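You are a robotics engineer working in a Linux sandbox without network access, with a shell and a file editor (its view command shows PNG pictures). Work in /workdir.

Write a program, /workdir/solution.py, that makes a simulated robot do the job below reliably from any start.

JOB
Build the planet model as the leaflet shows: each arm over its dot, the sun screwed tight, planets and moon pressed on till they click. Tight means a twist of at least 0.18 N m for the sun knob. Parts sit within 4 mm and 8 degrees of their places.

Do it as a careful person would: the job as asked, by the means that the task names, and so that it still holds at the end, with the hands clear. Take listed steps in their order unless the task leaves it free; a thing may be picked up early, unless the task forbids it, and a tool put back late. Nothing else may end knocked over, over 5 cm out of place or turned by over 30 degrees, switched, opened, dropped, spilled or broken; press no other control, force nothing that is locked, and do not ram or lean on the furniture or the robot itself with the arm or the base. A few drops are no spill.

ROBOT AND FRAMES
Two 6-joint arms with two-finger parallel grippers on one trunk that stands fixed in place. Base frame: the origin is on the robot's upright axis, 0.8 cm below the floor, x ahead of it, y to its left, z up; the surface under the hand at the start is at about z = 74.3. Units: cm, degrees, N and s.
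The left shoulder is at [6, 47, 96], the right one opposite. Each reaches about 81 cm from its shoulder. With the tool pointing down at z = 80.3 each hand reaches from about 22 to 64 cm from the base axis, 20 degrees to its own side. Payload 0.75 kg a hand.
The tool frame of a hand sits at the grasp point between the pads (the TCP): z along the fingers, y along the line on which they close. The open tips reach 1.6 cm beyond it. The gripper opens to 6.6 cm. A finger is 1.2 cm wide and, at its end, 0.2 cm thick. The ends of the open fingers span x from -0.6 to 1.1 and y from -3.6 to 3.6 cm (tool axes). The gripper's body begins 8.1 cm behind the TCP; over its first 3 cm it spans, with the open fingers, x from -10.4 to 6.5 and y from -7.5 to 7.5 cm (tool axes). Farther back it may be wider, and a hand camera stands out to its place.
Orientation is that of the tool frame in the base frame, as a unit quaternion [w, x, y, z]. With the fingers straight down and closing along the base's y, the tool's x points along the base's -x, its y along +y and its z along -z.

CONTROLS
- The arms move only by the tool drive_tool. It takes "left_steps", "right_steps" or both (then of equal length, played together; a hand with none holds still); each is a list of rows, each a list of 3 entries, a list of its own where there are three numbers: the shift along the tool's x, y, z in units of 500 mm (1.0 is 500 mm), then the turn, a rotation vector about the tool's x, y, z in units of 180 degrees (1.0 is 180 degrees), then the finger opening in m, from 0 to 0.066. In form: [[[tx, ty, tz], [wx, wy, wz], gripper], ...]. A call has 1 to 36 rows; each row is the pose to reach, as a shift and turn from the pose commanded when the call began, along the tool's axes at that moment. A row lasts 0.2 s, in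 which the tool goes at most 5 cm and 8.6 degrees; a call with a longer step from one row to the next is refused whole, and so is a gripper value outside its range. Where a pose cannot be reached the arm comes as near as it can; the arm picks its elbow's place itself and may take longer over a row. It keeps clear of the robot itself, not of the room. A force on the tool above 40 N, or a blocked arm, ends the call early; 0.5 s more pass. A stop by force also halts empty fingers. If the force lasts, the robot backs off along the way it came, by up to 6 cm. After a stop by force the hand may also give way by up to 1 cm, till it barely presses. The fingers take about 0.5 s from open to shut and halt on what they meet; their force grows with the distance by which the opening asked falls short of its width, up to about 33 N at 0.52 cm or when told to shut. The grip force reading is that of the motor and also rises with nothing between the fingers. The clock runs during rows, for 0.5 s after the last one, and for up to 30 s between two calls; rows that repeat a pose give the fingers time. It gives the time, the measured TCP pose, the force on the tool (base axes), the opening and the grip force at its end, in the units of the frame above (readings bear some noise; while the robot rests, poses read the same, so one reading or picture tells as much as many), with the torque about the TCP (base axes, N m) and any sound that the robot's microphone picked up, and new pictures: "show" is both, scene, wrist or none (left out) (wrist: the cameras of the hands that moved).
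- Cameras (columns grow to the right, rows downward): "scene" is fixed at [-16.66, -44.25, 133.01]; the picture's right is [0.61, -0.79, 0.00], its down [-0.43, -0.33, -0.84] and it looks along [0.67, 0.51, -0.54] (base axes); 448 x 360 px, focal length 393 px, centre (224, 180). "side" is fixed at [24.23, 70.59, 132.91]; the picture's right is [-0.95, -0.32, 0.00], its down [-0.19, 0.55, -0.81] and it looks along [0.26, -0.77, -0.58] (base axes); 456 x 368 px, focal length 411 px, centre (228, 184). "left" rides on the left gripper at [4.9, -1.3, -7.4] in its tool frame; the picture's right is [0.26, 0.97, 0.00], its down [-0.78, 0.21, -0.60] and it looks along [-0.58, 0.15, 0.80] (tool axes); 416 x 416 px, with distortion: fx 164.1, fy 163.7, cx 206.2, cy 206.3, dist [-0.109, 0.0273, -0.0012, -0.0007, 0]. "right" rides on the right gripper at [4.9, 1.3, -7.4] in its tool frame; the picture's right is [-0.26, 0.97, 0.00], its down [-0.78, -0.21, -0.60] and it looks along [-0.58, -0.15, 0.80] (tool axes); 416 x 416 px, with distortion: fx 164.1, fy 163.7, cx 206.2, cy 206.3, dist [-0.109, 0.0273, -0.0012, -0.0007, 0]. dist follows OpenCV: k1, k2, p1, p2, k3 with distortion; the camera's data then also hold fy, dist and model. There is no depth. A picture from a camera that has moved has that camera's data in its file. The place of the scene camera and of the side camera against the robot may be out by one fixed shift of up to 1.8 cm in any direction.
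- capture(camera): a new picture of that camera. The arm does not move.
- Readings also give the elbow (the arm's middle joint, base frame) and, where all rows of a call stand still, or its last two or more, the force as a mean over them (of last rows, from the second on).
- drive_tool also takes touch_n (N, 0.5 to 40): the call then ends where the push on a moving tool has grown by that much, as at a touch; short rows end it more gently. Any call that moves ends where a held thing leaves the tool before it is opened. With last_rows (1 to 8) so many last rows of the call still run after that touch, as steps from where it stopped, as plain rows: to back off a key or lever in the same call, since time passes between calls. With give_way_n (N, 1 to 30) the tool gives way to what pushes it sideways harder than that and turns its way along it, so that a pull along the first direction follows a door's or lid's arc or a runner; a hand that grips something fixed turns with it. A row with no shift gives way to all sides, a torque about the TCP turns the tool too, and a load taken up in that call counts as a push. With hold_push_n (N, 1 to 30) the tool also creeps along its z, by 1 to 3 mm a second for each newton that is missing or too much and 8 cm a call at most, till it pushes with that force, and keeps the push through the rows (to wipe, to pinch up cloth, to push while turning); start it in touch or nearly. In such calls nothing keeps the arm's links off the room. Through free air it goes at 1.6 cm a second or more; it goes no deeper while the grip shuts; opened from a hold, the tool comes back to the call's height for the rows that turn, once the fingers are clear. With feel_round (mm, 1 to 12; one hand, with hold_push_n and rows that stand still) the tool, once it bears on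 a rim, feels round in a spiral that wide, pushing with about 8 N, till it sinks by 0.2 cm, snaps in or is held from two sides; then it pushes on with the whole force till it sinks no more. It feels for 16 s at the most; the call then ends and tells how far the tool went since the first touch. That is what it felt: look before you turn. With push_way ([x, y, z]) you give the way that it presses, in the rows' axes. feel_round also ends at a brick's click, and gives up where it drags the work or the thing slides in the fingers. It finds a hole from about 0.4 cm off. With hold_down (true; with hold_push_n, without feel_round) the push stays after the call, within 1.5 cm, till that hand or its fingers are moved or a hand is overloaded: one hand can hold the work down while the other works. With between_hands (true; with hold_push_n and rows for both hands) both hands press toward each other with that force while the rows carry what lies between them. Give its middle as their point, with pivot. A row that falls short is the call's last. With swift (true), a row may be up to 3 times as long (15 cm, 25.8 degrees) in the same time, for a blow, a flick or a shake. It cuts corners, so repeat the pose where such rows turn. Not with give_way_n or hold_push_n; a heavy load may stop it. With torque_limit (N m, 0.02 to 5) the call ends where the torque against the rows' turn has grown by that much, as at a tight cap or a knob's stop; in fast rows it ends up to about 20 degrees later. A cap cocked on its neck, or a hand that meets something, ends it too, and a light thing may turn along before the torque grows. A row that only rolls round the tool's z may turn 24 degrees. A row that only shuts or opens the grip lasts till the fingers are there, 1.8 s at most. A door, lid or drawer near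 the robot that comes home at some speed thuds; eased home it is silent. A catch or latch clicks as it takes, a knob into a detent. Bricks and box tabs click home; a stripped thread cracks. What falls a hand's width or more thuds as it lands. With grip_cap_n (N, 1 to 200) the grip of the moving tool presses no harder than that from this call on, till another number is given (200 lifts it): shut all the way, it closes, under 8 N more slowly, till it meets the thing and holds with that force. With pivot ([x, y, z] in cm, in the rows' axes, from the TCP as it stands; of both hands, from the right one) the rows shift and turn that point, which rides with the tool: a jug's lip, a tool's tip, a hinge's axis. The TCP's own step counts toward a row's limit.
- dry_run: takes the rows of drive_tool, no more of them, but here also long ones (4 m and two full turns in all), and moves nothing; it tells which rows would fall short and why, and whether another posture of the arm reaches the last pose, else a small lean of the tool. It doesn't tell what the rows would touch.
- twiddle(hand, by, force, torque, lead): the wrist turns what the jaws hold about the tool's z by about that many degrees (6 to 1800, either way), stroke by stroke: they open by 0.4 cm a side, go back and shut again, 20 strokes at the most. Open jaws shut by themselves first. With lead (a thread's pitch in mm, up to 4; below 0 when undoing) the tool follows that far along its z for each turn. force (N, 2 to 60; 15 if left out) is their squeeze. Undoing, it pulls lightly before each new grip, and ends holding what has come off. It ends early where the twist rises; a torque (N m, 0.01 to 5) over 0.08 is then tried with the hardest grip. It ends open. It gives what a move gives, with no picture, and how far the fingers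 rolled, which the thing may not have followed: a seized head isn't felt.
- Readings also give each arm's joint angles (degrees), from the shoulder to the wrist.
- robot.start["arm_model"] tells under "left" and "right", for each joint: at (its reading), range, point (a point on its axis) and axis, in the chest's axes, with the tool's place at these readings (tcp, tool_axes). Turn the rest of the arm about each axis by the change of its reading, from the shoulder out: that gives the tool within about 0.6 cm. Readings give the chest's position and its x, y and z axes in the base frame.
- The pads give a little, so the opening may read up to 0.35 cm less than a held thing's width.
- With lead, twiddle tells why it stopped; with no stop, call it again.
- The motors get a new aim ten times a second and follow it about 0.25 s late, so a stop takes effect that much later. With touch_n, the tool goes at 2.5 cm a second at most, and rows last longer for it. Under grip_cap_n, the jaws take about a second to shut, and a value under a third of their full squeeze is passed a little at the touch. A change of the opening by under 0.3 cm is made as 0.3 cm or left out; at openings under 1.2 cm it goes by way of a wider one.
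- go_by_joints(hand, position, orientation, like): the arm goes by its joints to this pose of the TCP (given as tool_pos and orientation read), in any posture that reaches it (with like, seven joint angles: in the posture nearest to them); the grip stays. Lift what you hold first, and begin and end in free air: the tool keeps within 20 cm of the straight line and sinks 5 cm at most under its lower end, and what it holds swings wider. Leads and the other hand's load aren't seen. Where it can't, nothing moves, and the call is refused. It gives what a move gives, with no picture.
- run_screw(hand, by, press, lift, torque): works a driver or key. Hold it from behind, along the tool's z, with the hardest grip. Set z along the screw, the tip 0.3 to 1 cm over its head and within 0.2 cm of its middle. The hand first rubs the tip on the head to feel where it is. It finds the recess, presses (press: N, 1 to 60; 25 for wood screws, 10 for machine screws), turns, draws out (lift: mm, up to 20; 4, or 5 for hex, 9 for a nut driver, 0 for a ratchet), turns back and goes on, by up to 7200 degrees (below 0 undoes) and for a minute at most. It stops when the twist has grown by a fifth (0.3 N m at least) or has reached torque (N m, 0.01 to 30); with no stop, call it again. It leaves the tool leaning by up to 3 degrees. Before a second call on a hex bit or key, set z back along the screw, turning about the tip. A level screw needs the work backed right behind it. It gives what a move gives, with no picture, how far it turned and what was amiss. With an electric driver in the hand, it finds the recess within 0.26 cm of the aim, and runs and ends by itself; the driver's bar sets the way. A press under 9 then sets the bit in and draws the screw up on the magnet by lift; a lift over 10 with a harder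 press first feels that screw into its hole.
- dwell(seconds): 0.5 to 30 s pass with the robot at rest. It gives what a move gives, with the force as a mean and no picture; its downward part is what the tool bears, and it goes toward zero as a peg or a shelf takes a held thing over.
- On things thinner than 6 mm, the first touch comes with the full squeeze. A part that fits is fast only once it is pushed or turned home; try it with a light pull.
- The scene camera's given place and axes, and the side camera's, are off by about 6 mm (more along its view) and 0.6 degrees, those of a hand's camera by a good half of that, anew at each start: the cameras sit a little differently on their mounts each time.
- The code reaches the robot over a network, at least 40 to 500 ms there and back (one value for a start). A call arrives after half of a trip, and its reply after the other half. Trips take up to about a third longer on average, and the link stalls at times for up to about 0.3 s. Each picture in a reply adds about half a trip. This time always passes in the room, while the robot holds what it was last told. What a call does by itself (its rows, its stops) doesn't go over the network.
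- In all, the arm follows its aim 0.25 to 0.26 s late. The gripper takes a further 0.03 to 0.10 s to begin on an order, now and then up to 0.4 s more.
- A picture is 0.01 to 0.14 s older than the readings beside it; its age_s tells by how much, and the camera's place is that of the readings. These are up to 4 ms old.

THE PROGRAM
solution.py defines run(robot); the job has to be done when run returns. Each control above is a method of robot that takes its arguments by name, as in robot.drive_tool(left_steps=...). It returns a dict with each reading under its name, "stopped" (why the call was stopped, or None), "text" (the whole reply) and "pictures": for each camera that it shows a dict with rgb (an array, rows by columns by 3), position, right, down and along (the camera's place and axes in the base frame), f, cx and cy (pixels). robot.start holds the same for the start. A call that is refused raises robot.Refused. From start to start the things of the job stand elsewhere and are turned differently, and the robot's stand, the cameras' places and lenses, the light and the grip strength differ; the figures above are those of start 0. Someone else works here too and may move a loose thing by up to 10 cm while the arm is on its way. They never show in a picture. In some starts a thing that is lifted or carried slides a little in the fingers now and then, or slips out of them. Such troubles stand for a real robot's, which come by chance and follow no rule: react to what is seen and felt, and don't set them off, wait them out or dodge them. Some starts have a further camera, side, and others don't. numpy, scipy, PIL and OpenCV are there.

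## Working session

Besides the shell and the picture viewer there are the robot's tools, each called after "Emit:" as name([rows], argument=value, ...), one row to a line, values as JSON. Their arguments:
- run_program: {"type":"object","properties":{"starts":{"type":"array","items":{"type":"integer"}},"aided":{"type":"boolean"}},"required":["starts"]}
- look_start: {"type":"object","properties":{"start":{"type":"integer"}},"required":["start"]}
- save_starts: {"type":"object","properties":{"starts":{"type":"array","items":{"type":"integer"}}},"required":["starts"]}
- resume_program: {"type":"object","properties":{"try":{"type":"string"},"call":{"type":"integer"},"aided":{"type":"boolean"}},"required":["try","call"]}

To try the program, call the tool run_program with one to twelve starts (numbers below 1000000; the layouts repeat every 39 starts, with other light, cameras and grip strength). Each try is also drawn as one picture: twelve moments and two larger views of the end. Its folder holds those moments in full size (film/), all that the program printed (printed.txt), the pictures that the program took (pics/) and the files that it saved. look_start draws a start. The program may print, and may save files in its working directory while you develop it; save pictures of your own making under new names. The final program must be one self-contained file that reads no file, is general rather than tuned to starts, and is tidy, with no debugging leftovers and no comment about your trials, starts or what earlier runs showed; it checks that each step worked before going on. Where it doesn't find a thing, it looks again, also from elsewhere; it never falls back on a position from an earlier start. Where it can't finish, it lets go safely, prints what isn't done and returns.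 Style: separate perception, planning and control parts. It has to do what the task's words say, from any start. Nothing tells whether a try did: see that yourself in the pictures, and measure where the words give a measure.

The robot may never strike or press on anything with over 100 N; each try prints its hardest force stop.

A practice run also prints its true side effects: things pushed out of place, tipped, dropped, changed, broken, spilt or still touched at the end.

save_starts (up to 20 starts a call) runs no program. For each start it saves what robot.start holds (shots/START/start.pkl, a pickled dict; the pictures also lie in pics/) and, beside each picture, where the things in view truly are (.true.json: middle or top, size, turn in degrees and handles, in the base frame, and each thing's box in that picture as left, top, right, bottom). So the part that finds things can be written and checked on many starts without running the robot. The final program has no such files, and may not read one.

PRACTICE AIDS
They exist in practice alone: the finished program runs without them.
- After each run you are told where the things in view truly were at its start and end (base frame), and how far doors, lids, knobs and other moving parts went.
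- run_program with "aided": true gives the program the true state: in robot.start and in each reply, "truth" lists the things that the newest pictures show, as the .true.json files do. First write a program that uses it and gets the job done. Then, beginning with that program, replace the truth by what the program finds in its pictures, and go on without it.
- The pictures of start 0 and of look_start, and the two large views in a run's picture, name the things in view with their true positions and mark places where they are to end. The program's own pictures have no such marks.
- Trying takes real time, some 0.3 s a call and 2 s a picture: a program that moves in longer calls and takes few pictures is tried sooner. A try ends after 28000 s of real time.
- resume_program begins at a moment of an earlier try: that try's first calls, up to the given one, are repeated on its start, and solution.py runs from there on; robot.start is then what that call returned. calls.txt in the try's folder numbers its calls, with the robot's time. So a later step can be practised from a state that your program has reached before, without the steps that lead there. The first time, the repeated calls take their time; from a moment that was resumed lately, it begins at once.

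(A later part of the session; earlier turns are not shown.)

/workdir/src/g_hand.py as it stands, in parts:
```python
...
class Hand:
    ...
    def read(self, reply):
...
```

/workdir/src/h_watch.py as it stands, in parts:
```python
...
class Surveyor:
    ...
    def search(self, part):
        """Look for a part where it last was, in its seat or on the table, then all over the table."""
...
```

View /workdir/tmp/a.png

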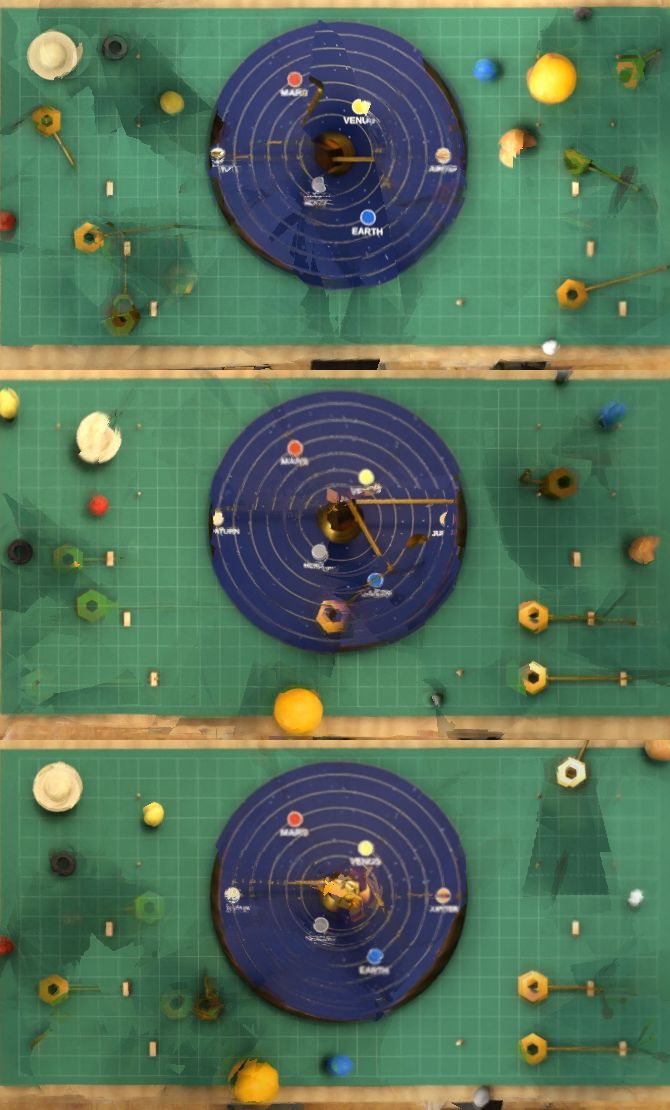

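```bash
cd /workdir && cat > dev/q2.py <<'E'
import re,glob,sys,numpy as np
np.set_printoptions(precision=2,suppress=True,linewidth=200)
def vecs(s): return [np.array(x.split(),float) for x in re.findall(r'\[([^\],]*)\]',s)]
for f in sorted(sum([glob.glob(f'/workdir/runs/{a}*/printed.txt') for a in sys.argv[1:]],[])):
    L=open(f).read().split('\n');out=[];cur=None
    for i,l in enumerate(L):
        if re.match(r'\w+ (ball|knob) (left|right).*True',l): w=l.split();cur=dict(n=w[0][:3]+w[2][0]+w[4],f='',p=[],t=[],x='');out.append(cur)
        if l.startswith('FAKE'): cur['f']='F'
        if l.startswith('  hold') and cur: t=re.search(r'\], [-\d.]+, (\d+),',l);tl=t and t.group(1)
        if l.startswith('  peck'): cur['p'].append(vecs(l));cur['t'].append(tl)
        if 'go over' in l: cur['x']='XX'
    print(f.split('/')[3][9:],' | '.join('%s%s t%s %d%s%s'%(c['n'],c['f'],c['t'][0],len(c['p']),c['x'],' t%s %s'%(c['t'][-1],c['p'][-1][2]) if len(c['p'])>1 else '') for c in out if c['p']))
E
python dev/q2.py 039; sed -n '/checkpoint venusball call/,/there is no way/p' runs/039_start76/printed.txt | grep -v "^  fit\|axis" | cut -c1-200 | sed 's/np.float64//g;s/array//'
```

```text
46 sunr35 t0 1 | venl22F t5 2 t5 [-0.05 -0.01  0.03] | merr40F t6 1 | marl30F t5 2 t5 [ 0.11 -0.01  0.08] | moor30 t0 1 | earr30F t5 1 | satl30 t0 1 | jupr30F t5 10XX t7 [-0.02  0.11  0.49] | jupr30 t0 1
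50 sunl30 t0 1 | venl22 t0 1 | merl30F t5 1 | marl35F t5 1
52 sunr35 t0 1 | venl-35 t1 1 | merr35 t1 1 | marl35F t5 10XX t5 [-0.02  0.04  0.43] | marl35 t0 1 | earr30 t1 1 | satl30F t5 1 | jupr30 t2 1
57 sunr30 t1 1 | venr35F t5 1 | merr30F t5 1 | marl40F t5 2 t4 [ 0.04 -0.1   0.25]
59 sunl35 t0 1 | venl-35 t0 2 t2 [ 0.05 -0.03  0.04] | merr30F t5 1 | marl35 t1 1 | moor30 t0 1 | earr22 t0 1 | satl30F t8 8 t9 [-0.12  0.01  0.3 ] | jupr30 t4 3 t2 [-0.05  0.12 -0.14]
65 sunl30 t0 1 | venl-35 t1 10XX t0 [ 0.14 -0.    0.43] | venr40F t5 3 t4 [-0.13  0.11  0.03] | merl30F t5 1 | marl35 t0 1 | moor30 t0 1 | earr30 t1 1 | satl30 t1 1 | jupr30F t6 8 t6 [0.12 0.12 0.15]
67 sunr35 t0 1 | venr40F t5 7 t5 [-0.04  0.18 -0.05] | marl40F t5 1 | moor30 t0 1 | earr30 t0 2 t1 [-0.05  0.05  0.1 ] | satl35F t5 2 t5 [0.05 0.05 0.24] | jupr35 t4 1
71 sunl35 t0 1 | venl-35F t5 4 t4 [ 0.11 -0.09  0.07] | merl40 t1 1 | marl35F t5 2 t6 [0.05 0.04 0.19] | moor30F t5 1 | earr30 t0 1 | satl30 t0 1 | jupr35F t6 10XX t8 [0.22 0.06 0.54] | jupr35 t3 3 t3 [-0.14 -0.06  0.06]
72 sunr30 t0 1 | venr30F t5 3 t5 [-0.    0.07  0.15] | merl30F t5 1 | marl40F t5 4 t6 [-0.09 -0.07  0.09] | moor30 t0 1 | earr30F t5 3 t5 [0.02 0.11 0.02] | satl30F t6 5 t5 [0.09 0.03 0.24] | jupr30 t1 1
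73 sunl30 t0 1 | venr35 t0 2 t0 [-0.01  0.04  0.01] | merr30F t5 2 t5 [-0.06 -0.03  0.11] | marl35F t5 4 t6 [-0.01  0.07  0.03] | moor30F t5 1 | earr30F t5 1 | satl30 t1 1 | jupr30 t0 7 t4 [0.06 0.02 0.06]
76 sunl30 t0 1 | venl-35 t0 10XX t1 [-0.11 -0.08  0.49] | venl-35F t5 3 t17 [-0.14  0.16 -0.02] | merr40F t5 10XX t4 [ 0.03 -0.06  0.73] | merr40 t0 1 | marl30F t5 1 | moor30 t0 1 | earr30F t4 1 | satl30 t1 1 | jupr35 t2 1
77 sunr35 t0 1 | venr22F t5 1 | merr30F t5 7 t5 [ 0.06  0.11 -0.05] | marl40F t5 1 | moor30 t1 2 t0 [ 0.03  0.04 -0.04] | earr30F t5 2 t5 [-0.02  0.1   0.04]
checkpoint venusball call 520
  inspect venus ball (([ 0.01,  0.02,  0.09,  0.  , -0.  ,  0.03]), (1.3853073449031053), (0.0)) [119, 120, 121, 122] 4 ([43.9, 21.2, 74.8], 67.0, 0, [73.6, 75.9])
venus ball left lean -35 yb -90 cost 6.4 True 953.5
  at [-0.04  0.01 -0.06  0.16  0.03 -0.26] [ 4.5 -4.4 -2.6]
  closed 1.76 [-0.16  0.04 -0.13  0.2   0.34 -0.32]
  hold 126 True [-0.02  0.01 -0.01 -0.   -0.    0.  ] 1.76 ([43.8, 21.3, 80.9], 67.0, 0, [79.7, 82.0])
  pin [-0.08  0.04 -0.   -0.    0.   -0.  ] merit 0.80 [127, 128]
  hold 129 True [-0.02 -0.   -0.02 -0.   -0.    0.  ] 1.76 ([54.8, 1.8, 87.7], 7.0, 0, [86.6, 88.9])
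  peck 1 [0.02 0.02 0.91] [0.02 0.01 0.41] [ 0.07 -0.04  0.4 ] [ 0.07 -0.04  0.4 ]
  hold 130 True [ 0.   -0.01  0.01  0.   -0.    0.  ] 1.76 ([54.9, 1.7, 87.7], 7.0, 0, [86.5, 88.8])
  peck 2 [-0.05 -0.    0.88] [-0.04 -0.05  0.65] [-0.05 -0.04  0.65] [-0.05 -0.04  0.65]
  hold 131 True [ 0.02 -0.01  0.03  0.   -0.   -0.  ] 1.76 ([54.6, 1.8, 88.0], 8.0, 1, [86.8, 89.2])
  peck 3 [0.09 0.08 0.84] [0.07 0.06 0.5 ] [0.13 0.01 0.48] [0.13 0.01 0.48]
  hold 132 True [ 0.01 -0.    0.01  0.   -0.    0.  ] 1.76 ([54.8, 1.8, 87.7], 8.0, 1, [86.5, 88.8])
  peck 4 [-0.01  0.08  0.87] [-0.08  0.09  0.46] [-0.04  0.04  0.45] [-0.04  0.04  0.45]
  hold 133 True [ 0.01 -0.01  0.01  0.   -0.    0.  ] 1.76 ([54.7, 1.8, 87.8], 7.0, 1, [86.6, 89.0])
  peck 5 [-0.02  0.04  0.99] [-0.04  0.12  0.47] [-0.04  0.14  0.47] [-0.04  0.14  0.47]
  hold 134 True [ 0. -0.  0.  0. -0.  0.] 1.76 ([54.7, 1.9, 87.8], 8.0, 1, [86.6, 89.0])
  peck 6 [ 0.02 -0.1   0.78] [ 0.05 -0.13  0.44] [ 0.09 -0.12  0.45] [ 0.09 -0.12  0.45]
  hold 135 True [-0.    0.   -0.01  0.   -0.    0.  ] 1.76 ([54.9, 1.6, 87.7], 8.0, 1, [86.5, 88.8])
  peck 7 [0.08 0.01 0.99] [0.05 0.03 0.51] [0.06 0.03 0.5 ] [0.06 0.03 0.5 ]
  hold 136 True [ 0.  0.  0.  0.  0. -0.] 1.76 ([54.8, 1.8, 88.3], 8.0, 2, [87.1, 89.5])
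  peck 8 [-0.07 -0.12  0.83] [-0.06 -0.13  0.44] [-0.05 -0.12  0.44] [-0.05 -0.12  0.44]
  hold 137 True [ 0.   -0.01  0.01  0.   -0.    0.  ] 1.76 ([54.7, 1.7, 88.0], 8.0, 1, [86.8, 89.1])
  peck 9 [-0.09 -0.03  0.96] [-0.11 -0.04  0.44] [-0.1  -0.06  0.44] [-0.1  -0.06  0.44]
  hold 138 True [ 0.01 -0.    0.01  0.   -0.    0.  ] 1.76 ([54.7, 1.7, 87.8], 8.0, 1, [86.6, 89.0])
  peck 10 [-0.12 -0.04  0.99] [-0.12 -0.09  0.49] [-0.11 -0.08  0.49] [-0.11 -0.08  0.49]
Setback: the venus ball does not go over its pin
checkpoint venusball0 call 627
venus ball left lean -35 yb -90 cost 0.9 False 1058.3
  hold 139 True [-0.   -0.02  0.03  0.   -0.    0.  ] 1.74 ([46.2, 20.0, 79.4], -82.0, 1, [78.3, 80.6])
  hold 140 True [ 0.01 -0.02  0.02  0.   -0.    0.  ] 1.74 ([46.1, 20.0, 75.3], -82.0, 1, [74.1, 76.5])
  put ([46.4, 19.9, 74.8], -81.0, 0, [73.6, 75.9])
  inspect venus ball (([ 0.17,  0.16,  0.09, -0.  , -0.  ,  0.05]), (1.3861949219837406), (0.16006085328758174)) [142, 143, 144, 145] 4 ([46.4, 19.9, 74.8], -81.0, 0, [73.6, 7
venus ball left lean -35 yb -90 cost 6.6 True 1097.8
  at [ 0.    0.01 -0.09 -0.   -0.02  0.18] [ 4.8 -1.6 -2.1]
  closed 1.76 [ 0.01  0.08 -0.12  0.2  -0.13  0.08]
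  hold 149 True [ 0.02 -0.02  0.03 -0.   -0.   -0.  ] 1.76 ([46.6, 19.9, 81.0], -81.0, 1, [79.8, 82.1])
FAKE TILT
  pin [-0.04  0.05 -0.    0.    0.    0.77] merit 0.81 [150, 151]
  hold 152 True [-0.02  0.02 -0.04 -0.   -0.   -0.  ] 1.76 ([54.7, 1.7, 87.7], -21.0, 5, [86.4, 88.9])
  peck 1 [-0.03 -0.05  0.83] [-0.03 -0.02  0.4 ] [ 0.   -0.07  0.39] [ 0.09 -0.1   0.38]
  hold 153 True [ 0.02 -0.01  0.02  0.    0.    0.  ] 1.74 ([54.8, 1.6, 88.0], -20.0, 11, [86.6, 89.3])
  peck 2 [ 0.05 -0.03  0.96] [ 0.13 -0.11  0.62] [ 0.12 -0.16  0.61] [ 0.12 -0.16  0.61]
  hold 154 True [ 0.01 -0.02  0.02  0.    0.    0.  ] 1.74 ([54.8, 1.6, 87.8], -16.0, 17, [86.3, 89.2])
  peck 3 [ 0.05 -0.07  0.96] [-0.02  0.05  0.2 ] [-0.14  0.16 -0.02] [-0.1   0.07 -0.09]
Setback: the venus ball is not where it was
checkpoint venusball3 call 708
  on seat? False ([67.4, 2.8, 73.7], -135.0, 67, [72.0, 75.4])
  found venus ball [-0.71 -7.09  2.92] [ 4.61 -0.76 13.24] tilt 0 ([67.4, 2.8, 73.7], -135.0, 67, [72.0, 75.4]) [159, 160, 161, 162]
  inspect venus ball False [163, 164, 165, 166] 4 ([67.4, 2.8, 73.7], -135.0, 67, [72.0, 75.4])
  found venus ball [15.14  0.71  2.92] [ 4.61 -0.76 13.24] tilt 0 ([67.4, 2.8, 73.7], -135.0, 67, [72.0, 75.4]) [159, 160, 161, 162]
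  inspect venus ball (([ 0.36,  0.57, -0.31, -0.  , -0.  , -0.08]), (2.6135152882141695), (0.0)) [167, 168, 169] 3 ([67.4, 2.8, 73.7], -135.0, 67, [72.0, 75.4])
Setback: there is no way to bring the venus ball to its seat
```

```bash
cd /workdir && ls && wc -l src/*.py && cat src/a_head.py src/b_geom.py src/c_kit.py
```

```text
__pycache__
bak
dev
dg.sh
mk.sh
pics
pr.sh
runs
shots
solution.py
src
start0
tmp
tools.py
    26 src/a_head.py
   148 src/b_geom.py
   177 src/c_kit.py
   339 src/d_view.py
   326 src/e_find.py
   423 src/f_plan.py
   165 src/g_hand.py
   139 src/h_watch.py
   305 src/i_build.py
  2048 total
"""Build the planet model: six arms on the hexagonal post, the collar, the sun and the balls.

The joint readings are only roughly true, so every hand picture is located against the
grid of the cutting mat and the rings of the dial, and these fixes calibrate the arms as
the work goes on. Poses are 4 x 4 matrices in the mat's frame (z = 0 on its top); units
are cm, degrees and N.

The file has five parts: the kit, geometry, perception, planning and control.
"""
from collections import namedtuple
from functools import lru_cache, partial
from itertools import cycle, product

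import cv2
import numpy as np
from scipy import ndimage
from scipy.spatial.distance import cdist
from scipy.spatial.transform import Rotation


class Setback(Exception):
    """A step did not work; it may be tried again."""


class Blocked(Setback):
    """There is no plan for a part as things stand."""

# ======================================================================================
# Geometry
# ======================================================================================

X, Y, Z = np.eye(3)


def turn(vector):
    """The rotation matrix of a rotation vector in degrees."""
    return cv2.Rodrigues(np.radians(np.asarray(vector, float)))[0]


def turn_vector(matrix):
    return np.degrees(Rotation.from_matrix(matrix).as_rotvec())


def pose(position=(0, 0, 0), rotation=np.eye(3)):
    result = np.eye(4)
    result[:3, :3], result[:3, 3] = rotation, position
    return result


def inverse(frame):
    return pose(-frame[:3, 3] @ frame[:3, :3], frame[:3, :3].T)


def apply(frame, points):
    return np.asarray(points, float) @ frame[:3, :3].T + frame[:3, 3]


def shifted(frame, shift):
    return pose(frame[:3, 3] + shift, frame[:3, :3])


def spun(frame, angle):
    """The frame turned about its own z."""
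    return pose(frame[:3, 3], frame[:3, :3] @ turn(Z * angle))


def nudged(frame, step):
    """The frame after a shift and a turn about its own origin, both in the outer axes."""
    return pose(frame[:3, 3] + step[:3], turn(step[3:6]) @ frame[:3, :3])


def difference(goal, frame):
    """The step that nudges frame onto goal."""
    return np.r_[goal[:3, 3] - frame[:3, 3], turn_vector(goal[:3, :3] @ frame[:3, :3].T)]


def swing(start, end):
    """The least rotation that takes one direction to another."""
    normal = np.cross(start, end)
    angle = np.degrees(np.arctan2(length(normal), start @ end))
    return turn(unit(normal if length(normal) > 1e-6 else np.cross(start, X)) * angle)


def length(vectors):
    return np.linalg.norm(vectors, axis=-1)


def unit(vectors):
    return vectors / np.maximum(length(vectors), 1e-9)[..., None]


def wrap(value, period=360.0):
    return (value + period / 2) % period - period / 2


def bearing(vector):
    return np.degrees(np.arctan2(vector[1], vector[0]))


def tilt(frame):
    return np.degrees(np.arccos(np.clip(frame[2, 2], -1, 1)))


def spoke(angles):
    """Level unit vectors at these bearings."""
    angles = np.radians(angles)
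    return np.stack([np.cos(angles), np.sin(angles), np.zeros_like(angles)], -1)


def robust_weights(errors, scale):
    return 1 / (1 + (errors / scale) ** 2) ** 2


class Linkage:
    """The nominal kinematics of one arm; joints are signed like those of the right arm."""

    def __init__(self, model, chest):
        moving = [0, 1, 3, 4, 5, 6]
        points, at = np.array(model["point"]), model["at"]
        mirror = np.sign(model["axis"][0][2])
        self.signs = np.array([mirror, 1, 1, mirror, 1, mirror])
        self.limits = np.sort(np.array(model["range"])[moving] * self.signs[:, None])
        self.shoulder = points[1] + chest
        self.upper = length(points[3] - points[1])
        self.fore = length(points[5] - points[3])
        self.tool = length(model["tcp"] - points[5])
        self.crook = np.degrees(np.arccos(unit(points[3] - points[1])[2])) - at[1]

    def chain(self, joints):
        """Shoulder, elbow and wrist, the six joint axes, and the tool's pose."""
        waist = turn(Z * joints[0])
        forearm = waist @ turn(Y * (joints[1] + joints[2]))
        elbow = self.shoulder + waist @ turn(Y * (joints[1] + self.crook))[:, 2] * self.upper
        wrist = elbow + forearm[:, 2] * self.fore
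        rolled = forearm @ turn(Z * joints[3])
        tool = rolled @ turn(Y * joints[4]) @ turn(Z * joints[5])
        pivots = np.array([self.shoulder, self.shoulder, elbow, wrist, wrist, wrist])
        axes = np.array([Z, waist[:, 1], waist[:, 1], forearm[:, 2], rolled[:, 1], tool[:, 2]])
        return pivots, axes, pose(wrist + tool[:, 2] * self.tool, tool)

    def forward(self, joints):
        return self.chain(joints)[2]

    def solve(self, tool):
        """The joints with the elbow up and the wrist bent down; None if out of reach."""
        wrist = tool[:3, 3] - tool[:3, 2] * self.tool - self.shoulder
        cosine = (wrist @ wrist - self.upper ** 2 - self.fore ** 2) / (2 * self.upper * self.fore)
        if abs(cosine) > 1:
            return None
        bend = np.arccos(cosine)
        lift = (np.arctan2(length(wrist[:2]), wrist[2])
                - np.arctan2(self.fore * np.sin(bend), self.upper + self.fore * cosine))
        rest = (turn(Z * bearing(wrist)) @ turn(Y * np.degrees(lift + bend))).T @ tool[:3, :3]
        return np.array([bearing(wrist), np.degrees(lift) - self.crook,
                         np.degrees(bend) + self.crook, bearing(rest[:, 2]),
                         np.degrees(np.arccos(np.clip(rest[2, 2], -1, 1))),
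                         bearing(rest[2] * [-1, 1, 0])])

    def torques(self, joints, force):
        """The joint torques (N m) with which the tool exerts a force."""
        pivots, axes, tool = self.chain(joints)
        return (np.cross(tool[:3, 3] - pivots, force) * axes).sum(1) / 100

    def weight(self, joints):
        """Roughly the torques (N m) that the arm's own weight puts on the joints."""
        pivots, axes, tool = self.chain(joints)
        loads = ((0.3 * pivots[1] + 0.7 * pivots[2], 2), (0.4 * pivots[2] + 0.6 * pivots[3], 3),
                 (apply(tool, [-1.5, 0, -11]), 6))
        total = np.zeros(6)
        for centre, carried_by in loads:
            lever = centre - pivots
            total[:carried_by] += (lever[:, 0] * axes[:, 1] - lever[:, 1] * axes[:, 0])[:carried_by]
        return 0.077 * total



# ======================================================================================
# The kit
# ======================================================================================

GRID_PITCH, MAT_THICKNESS, MAT_COLOUR = 2.0, 0.8, np.array([74, 128, 92])
DIAL_RADIUS, DIAL_TOP, DOT_RADIUS = 12.8, 1.62, 0.75
GROUNDS = np.array([0, -MAT_THICKNESS, DIAL_TOP])  # The mat, the table and the dial.
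RING_RADII = np.array([11.4, 9.825, 8.25, 6.675, 5.1, 3.725])
POST_FOOT, POST_SHOULDER, POST_TOP = 2.62, 10.4, 12.7
HUB_FLAT, HUB_HOLE, HUB_HEIGHT, HUB_COLOUR = 1.3, 0.52, 1.3, (140, 100, 28)
COLLAR_COLOUR, SUN_COLOUR = (48, 45, 42), (242, 188, 40)
# Polished faces run from dark to glaring with the light.
SHADES = {HUB_COLOUR: [(60, 42, 12), (95, 66, 18), (200, 145, 40), (250, 195, 70), (255, 230, 150), (255, 250, 225)],
          COLLAR_COLOUR: [(90, 83, 75), (150, 138, 122)], SUN_COLOUR: [(215, 145, 15)]}
ROD_RADIUS, BRANCH_DROP, CUP_RADIUS, CUP_TOP, PIN_LENGTH = 0.15, 2.2, 0.45, 11.94, 0.7
SOCKET_RADIUS, CLICK_TRAVEL, RING_RADIUS = 0.5, 0.09, 2.2
KNOB_BASE, COLLAR_HEIGHT, SCREW_PITCH, THREAD_LENGTH = 0.95, 1.2, 0.1, 0.63
LEVEL = 10  # A part that is tilted by less than this counts as standing.
LEAFLET_WIDTH, LEAFLET_RISE = 42.0, np.array([15.0, 0, 26.0])

# From the bottom up: the bearing of the arm's dot, and how far out its pins stand.
ARMS = {"saturn": (180, [11.6]), "jupiter": (0, [10.0]), "mars": (120, [8.4]),
        "earth": (300, [6.8, 9.8]), "venus": (60, [5.2]), "mercury": (240, [3.8])}
# In the leaflet's order: the radius, the height of the middle and the colour.
BALLS = {"sun": (2.1, 2.2, SUN_COLOUR),
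         "venus": (1.0, 1.3, (240, 217, 88)), "mercury": (0.8, 1.1, (160, 154, 142)),
         "mars": (0.9, 1.22, (192, 68, 43)), "moon": (0.7, 0.93, (245, 240, 227)),
         "earth": (1.0, 1.4, (63, 125, 187)),
         "saturn": (1.3, 1.6, (239, 226, 164)), "jupiter": (1.6, 1.9, (238, 181, 105))}


def line(start, end, radius=0.0, pitch=0.3):
    """Samples of a sharp edge, or of both flanks of a rod: point, direction, signed radius."""
    start, end = np.array(start, float), np.array(end, float)
    count = int(length(end - start) / pitch) + 1
    return [np.r_[start + (end - start) * (k + 0.5) / count, unit(end - start), flank]
            for k in range(count) for flank in {radius, -radius}]


def circle(centre, radius, count=24):
    return [np.r_[centre + radius * spoke(angle), spoke(angle + 90), 0]
            for angle in np.arange(count) * 360 / count]


def hexagon(height, flat):
    corners = Z * height + spoke(np.arange(30, 391, 60.0)) * flat / np.cos(np.pi / 6)
    return [sample for a, b in zip(corners, corners[1:]) for sample in line(a, b)]


def beads(start, end, radius):
    """Spheres (centre, radius) that fill a rod."""
    count = int(length(np.subtract(end, start)) / max(radius, 0.5)) + 2
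    return [np.r_[point, radius] for point in np.linspace(start, end, count)]


def placed(frame, spheres):
    return np.c_[apply(frame, spheres[:, :3]), spheres[:, 3]]


def wreath(centre, radius, thickness, count=12):
    return [np.r_[centre + radius * spoke(angle), thickness] for angle in np.arange(count) * 360 / count]


class Thing:
    """A rigid thing: its edges and the spheres that fill it, in its own frame, and its pose.

    radius is half the width at which it is gripped; a round thing is a sphere of that
    radius on a socket. foot is the height of its origin when it stands, and base the
    radius on which it stands. A part is fitted when it is on the model, and fast once it
    has been pushed or screwed home.
    """

    def __init__(self, name, kind, edges, body, radius=0.0, foot=0.0, colour=None):
        self.name, self.kind, self.radius, self.foot, self.colour = name, kind, radius, foot, colour
        self.edges, self.body = np.reshape(edges, (-1, 7)), np.array(body)
        self.round = kind in ("ball", "knob")
        self.span = 2 * (RING_RADIUS if str(self) == "saturn ball" else radius)
        self.base, self.depth = {"ball": SOCKET_RADIUS, "knob": KNOB_BASE}.get(kind, radius), 0.9
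        self.pose, self.last_place, self.fitted, self.fast = None, None, False, False

    def __str__(self):
        return f"{self.name} {self.kind}"

    def lose(self):
        if self.pose is not None:
            self.pose, self.last_place, self.fitted = None, self.pose[:3, 3], False

    def spheres(self, frame=None):
        return placed(self.pose if frame is None else frame, self.body)

    def rest_height(self, frame):
        """How high its origin is when it rests on level ground, turned like frame."""
        cosine, sine = frame[2, 2], length(frame[2, :2])
        return max(self.foot * cosine + self.base * sine, self.span / 2 * sine, self.radius * self.round)

    def outline(self, eye):
        """Points and directions of the edges as they are seen from a point of its frame."""
        points, directions = self.edges[:, :3], self.edges[:, 3:6]
        points = points + self.edges[:, 6:] * unit(np.cross(directions, points - eye))
        if not self.round:
            return points, directions
        sights = unit(eye - points)
        seen = (length(np.cross(points, sights)) > self.radius) | ((points * sights).sum(1) > 0)
        sine, axis = self.radius / length(eye), unit(eye)
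        side = unit(np.cross(axis, X))
        outward = spoke(np.arange(0, 360, 10.0))[:, :2] @ [side, np.cross(axis, side)]
        rim = self.radius * (axis * sine + outward * np.sqrt(max(1 - sine ** 2, 0)))
        return np.r_[rim, points[seen]], np.r_[np.cross(axis, outward), directions[seen]]


def hub_height(name):
    """The height of the middle of an arm's hub in the finished model."""
    return POST_FOOT + (list(ARMS).index(name) + 0.5) * HUB_HEIGHT


def make_hub(stub=()):
    edges = [*hexagon(HUB_HEIGHT / 2, HUB_FLAT), *hexagon(HUB_HEIGHT / 2, HUB_HOLE), *stub]
    return Thing("bare", "hub", edges, wreath(0, 0.8, 0.65, 6), HUB_FLAT, HUB_HEIGHT / 2, HUB_COLOUR)


def make_arm(name):
    reaches, cup = ARMS[name][1], CUP_TOP - hub_height(name)
    rods = [([1.6, 0, 0], [reaches[0], 0, 0]), ([reaches[0], 0, 0], [reaches[0], 0, cup - 0.6])]
    for reach in reaches[1:]:
        rods += [([reaches[0], 0, cup - BRANCH_DROP], [reach, 0, cup - BRANCH_DROP]),
                 ([reach, 0, cup - BRANCH_DROP], [reach, 0, cup - 0.6])]
    edges, body = list(make_hub().edges), list(make_hub().body)
    for start, end in rods:
        edges += line(start, end, ROD_RADIUS)
        body += beads(start, end, 0.25)
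    for reach in reaches:
        edges += circle(np.array([reach, 0, cup]), CUP_RADIUS, 12)
        body += [[reach, 0, cup - 0.3, 0.5], [reach, 0, cup + PIN_LENGTH - 0.25, 0.3]]
    return Thing(name, "arm", edges, body, HUB_FLAT, HUB_HEIGHT / 2, HUB_COLOUR)


def make_ball(name):
    radius, foot, colour = BALLS[name]
    edges, body = [], [[0, 0, 0, radius], [0, 0, SOCKET_RADIUS - foot, SOCKET_RADIUS]]
    if name == "saturn":
        edges, body = circle(0 * Z, RING_RADIUS, 48), body + wreath(0, 1.9, 0.3, 20)
    return Thing(name, "knob" if name == "sun" else "ball", edges, body, radius, foot, colour)


def make_pin():
    """The top of an arm, with its origin where a ball comes to sit."""
    edges = circle(0 * Z, CUP_RADIUS, 20) + line(-2.2 * Z, -0.7 * Z, ROD_RADIUS, 0.5)
    return Thing("upright", "pin", edges, [[0, 0, 0, PIN_LENGTH]], CUP_RADIUS, 0, HUB_COLOUR)


def make_collar():
    edges = circle(0.6 * Z, 1.2) + circle(-0.6 * Z, 1.2) + circle(0.6 * Z, 0.6) + line(-0.6 * Z, 0.6 * Z, 1.2)
    return Thing("spacer", "collar", edges, wreath(0, 0.6, 0.6, 6), 1.2, 0.6, COLLAR_COLOUR)


def make_dial():
    body = beads(POST_FOOT * Z, (POST_TOP - 0.6) * Z, 0.6) + wreath(DIAL_TOP * Z, 1.0, 1.0, 6)
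    return Thing("star", "dial", [], body + wreath(0.6 * Z, DIAL_RADIUS - 0.4, 0.7, 90))


def make_leaflet():
    left, right = Y * LEAFLET_WIDTH / 2, -Y * LEAFLET_WIDTH / 2
    edges = line(left, right, pitch=1.0)
    for corner in (left, right):
        edges += line(corner, corner + LEAFLET_RISE, pitch=1.0)
    body, behind = [], np.cross(Y, unit(LEAFLET_RISE))
    for share in np.linspace(0.04, 0.96, 13):
        row = share * LEAFLET_RISE + 1.3 * behind
        body += [np.r_[point, 1.8] for point in np.linspace(row + left - Y, row + right + Y, 18)]
    return Thing("standing", "leaflet", edges, body)


def make_parts():
    """The loose parts in the order in which the leaflet has them fitted."""
    return [make_arm(name) for name in ARMS] + [make_collar()] + [make_ball(name) for name in BALLS]
```

```bash
cd /workdir && cat src/g_hand.py
```

```text
# ======================================================================================
# Control: one hand
# ======================================================================================

class Hand:
    """Drives one arm in joint space, making up for the sag and the friction of its joints."""

    FRICTION = np.array([0.2, 0.15, 0.2, 0.15, 0.12, 0.25])
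    LOAD_FRICTION = np.array([0, 0.07, 0.05, 0, 0, 0])
    LEAST_STEP = np.array([0.035, 0.06, 0.08, 0.12, 0.1, 0.3])
    SAG = np.array([0, -0.16, -0.16, 0, 0, 0])
    COMPLIANCE = np.array([0.28, 0.28, 0.28, 1.0, 1.0, 2.0])

    def __init__(self, robot, side, stand):
        self.robot, self.side = robot, side
        self.sign, self.clicked = 1 if side == "left" else -1, False
        self.linkage = Linkage(robot.start["arm_model"][side], np.round(robot.start["chest position"], 1))
        self.calibration = Calibration(self.linkage, stand)
        self.read(robot.start)
        self.command, self.opening = self.joints, self.width
        self.mount = inverse(self.linkage.forward(self.joints)) @ View(robot.start["pictures"][side]).pose
        self.slack = np.array([-self.FRICTION, self.FRICTION])
        self.home = self.linkage.solve(pose([34, self.sign * 42, 106], aim(180, 0)))
        self.in_step, self.load, self.hold = False, None, None

    def read(self, reply):
        def reading(name):
            return reply[f"{self.side}_{name}"]

        self.reply, self.width, self.force = reply, reading("width"), np.array(reading("wrist_force"))
        self.clicked |= any(sound in str(reply.get("heard")) for sound in ("snap", "click"))
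        if reply.get("heard") or reply.get("stopped"): D('  !!', reply.get("heard"), reply.get("stopped")) #D
        rounded = np.delete(reading("joint angles"), 2) * self.linkage.signs
        pivots, axes, tool = self.linkage.chain(rounded)
        slopes = np.radians(np.cross(axes, tool[:3, 3] - pivots))
        miss = reading("tool_pos") - tool[:3, 3]
        self.joints = rounded + slopes @ np.linalg.solve(slopes.T @ slopes + 0.06 * np.eye(3), miss)

    @property
    def tool(self):
        """The gripper's true pose on the mat."""
        return self.calibration.tool(self.joints)

    @property
    def gripping(self):
        """Whether the fingers stand as wide as the load is."""
        return self.load is not None and self.width > 1.7 * self.load.radius - 0.25

    def posture(self, tool):
        joints = self.calibration.joints(tool)
        if joints is None:
            raise Setback(f"a place is out of the {self.side} hand's reach")
        return joints

    def order(self, control, **arguments):
        """Make a call that moves this arm; a stop or a refusal is a setback."""
        try:
            self.read(getattr(self.robot, control)(**arguments))
        except self.robot.Refused as refusal:
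            raise Setback(f"refused: {refusal}") from None
        short = any(words in self.reply["text"] for words in ("out of reach", "approached as far as"))
        if self.reply["stopped"] or short:
            self.command, self.in_step = self.joints, False
            raise Setback(self.reply["stopped"] or f"the {self.side} arm fell short")

    def jump(self, joints):
        """Go to joints by an absolute order, after which the commanded pose is known."""
        goal = self.linkage.forward(joints)
        self.order("go_by_joints", hand=self.side, position=goal[:3, 3].tolist(),
                   orientation=np.roll(Rotation.from_matrix(goal[:3, :3]).as_quat(), 1).tolist(),
                   like=np.insert(joints * self.linkage.signs, 2, 0).tolist())
        self.command, self.in_step = joints, True

    def send(self, commands, **options):
        """Play joint commands, one a row."""
        commands = self.eased(commands)
        for first in range(0, len(commands), 36):
            batch = commands[first:first + 36]
            origin = inverse(self.linkage.forward(self.command))
            steps = [origin @ self.linkage.forward(command) for command in batch]
            rows = [[(step[:3, 3] / 50).tolist(), (turn_vector(step[:3, :3]) / 180).tolist(),
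                     min(float(self.opening) / 100, 0.066)] for step in steps]
            self.order("drive_tool", **{f"{self.side}_steps": rows}, **options)
            self.command = batch[-1]

    def idle_command(self, joints):
        """The command at which the joints rest here without straining against friction."""
        return joints + self.SAG * self.linkage.weight(joints) + self.slack.mean(0)

    def follow(self, path, pace=4.0, learn=0.25, push=(0, 0, 0), **options):
        """Run through a path of joint values, at most pace cm a row, exerting the force push.

        In free air, learn is the share of the final miss that is put down to friction.
        """
        points = [self.joints]
        for goal in path:
            start = points[-1]
            marks = [self.linkage.forward(joints) for joints in np.linspace(start, goal, 7)]
            steps = np.array([difference(b, a) for a, b in zip(marks, marks[1:])])
            rows = max(6 * length(steps[:, :3]).max() / pace, 0.82 * length(steps[:, 3:]).max(),
                       np.abs(goal - start).max() / 10)
            points += list(np.linspace(start, goal, int(rows) + 2)[1:])
        points = [joints + self.COMPLIANCE * self.linkage.torques(joints, push) for joints in points]
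        rest, commands = self.joints, []
        for joints in points[1:]:
            ways = np.sign(joints - rest) * (np.abs(joints - rest) > self.LEAST_STEP)
            rest = np.where(ways, joints, rest)
            friction = (self.slack[1] - self.slack[0]) / 2 + self.LOAD_FRICTION * np.abs(self.linkage.weight(rest))
            commands.append(self.idle_command(rest) + ways * np.maximum(friction, 0.01))
        self.send(commands, **options)
        self.slack = np.clip(self.slack + learn * np.clip(rest - self.joints, -0.7, 0.7) * [ways < 0, ways > 0], -2, 2)

    def glide(self, tool, pace=1.0, **manner):
        """Take the gripper to a pose on a straight line."""
        start = self.tool
        step = difference(tool, start)
        shares = np.linspace(0, 1, int(max(length(step[:3]) / pace, length(step[3:]) / 4)) + 2)[1:]
        path = [self.posture(nudged(start, share * step)) for share in shares]
        if np.abs(np.diff([self.joints] + path, axis=0)).max() > 60:
            raise Setback(f"the {self.side} hand cannot go straight there")
        self.follow(path, 1.2 * pace, **manner)

    def settle(self, tool, tolerance=0.07, tries=6):
        """Glide to a pose through free air, and correct what friction leaves over."""
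        for _ in range(tries):
            miss = difference(tool, self.tool)
            if length(miss * [1, 1, 0.3, 0.03, 0.03, 0.03]) < tolerance:
                break
            self.glide(tool)

    def dipped(self, joints, depth):
        """The joints after the shoulder alone has lowered the gripper, which it does very straight."""
        return joints + [0, np.degrees(depth / self.linkage.torques(joints, -100 * Z)[1]), 0, 0, 0, 0]

    def dip(self, depth):
        self.follow([self.dipped(self.joints, depth)], learn=0)

    def bear_down(self, force):
        """Press straight down: the shoulder drives, while the other joints are braced and stay stuck."""
        start = self.idle_command(self.dipped(self.joints, 0.6))
        self.send(np.linspace(start, start + self.COMPLIANCE * self.linkage.torques(self.joints, -force * Z), 5)[1:])

    def eased(self, commands):
        """The commands, with rows put in where a step would be too long for one row."""
        result = [self.command]
        for command in commands:
            step = difference(self.linkage.forward(command), self.linkage.forward(result[-1]))
            rows = int(max(length(step[:3]) / 4.5, length(step[3:]) / 7.5)) + 1
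            result += list(np.linspace(result[-1], command, rows + 1)[1:])
        return result[1:]

    def set_opening(self, opening, **options):
        """Let the joints rest, then move the fingers."""
        self.send([self.idle_command(self.joints)])
        self.opening = opening
        self.send([self.command] * 2, **options)

    def remount(self, mount):
        self.calibration.reseat(self.mount, mount)
        self.mount = mount

    def picture(self):
        return View(self.robot.capture(camera=self.side)["pictures"][self.side])
```

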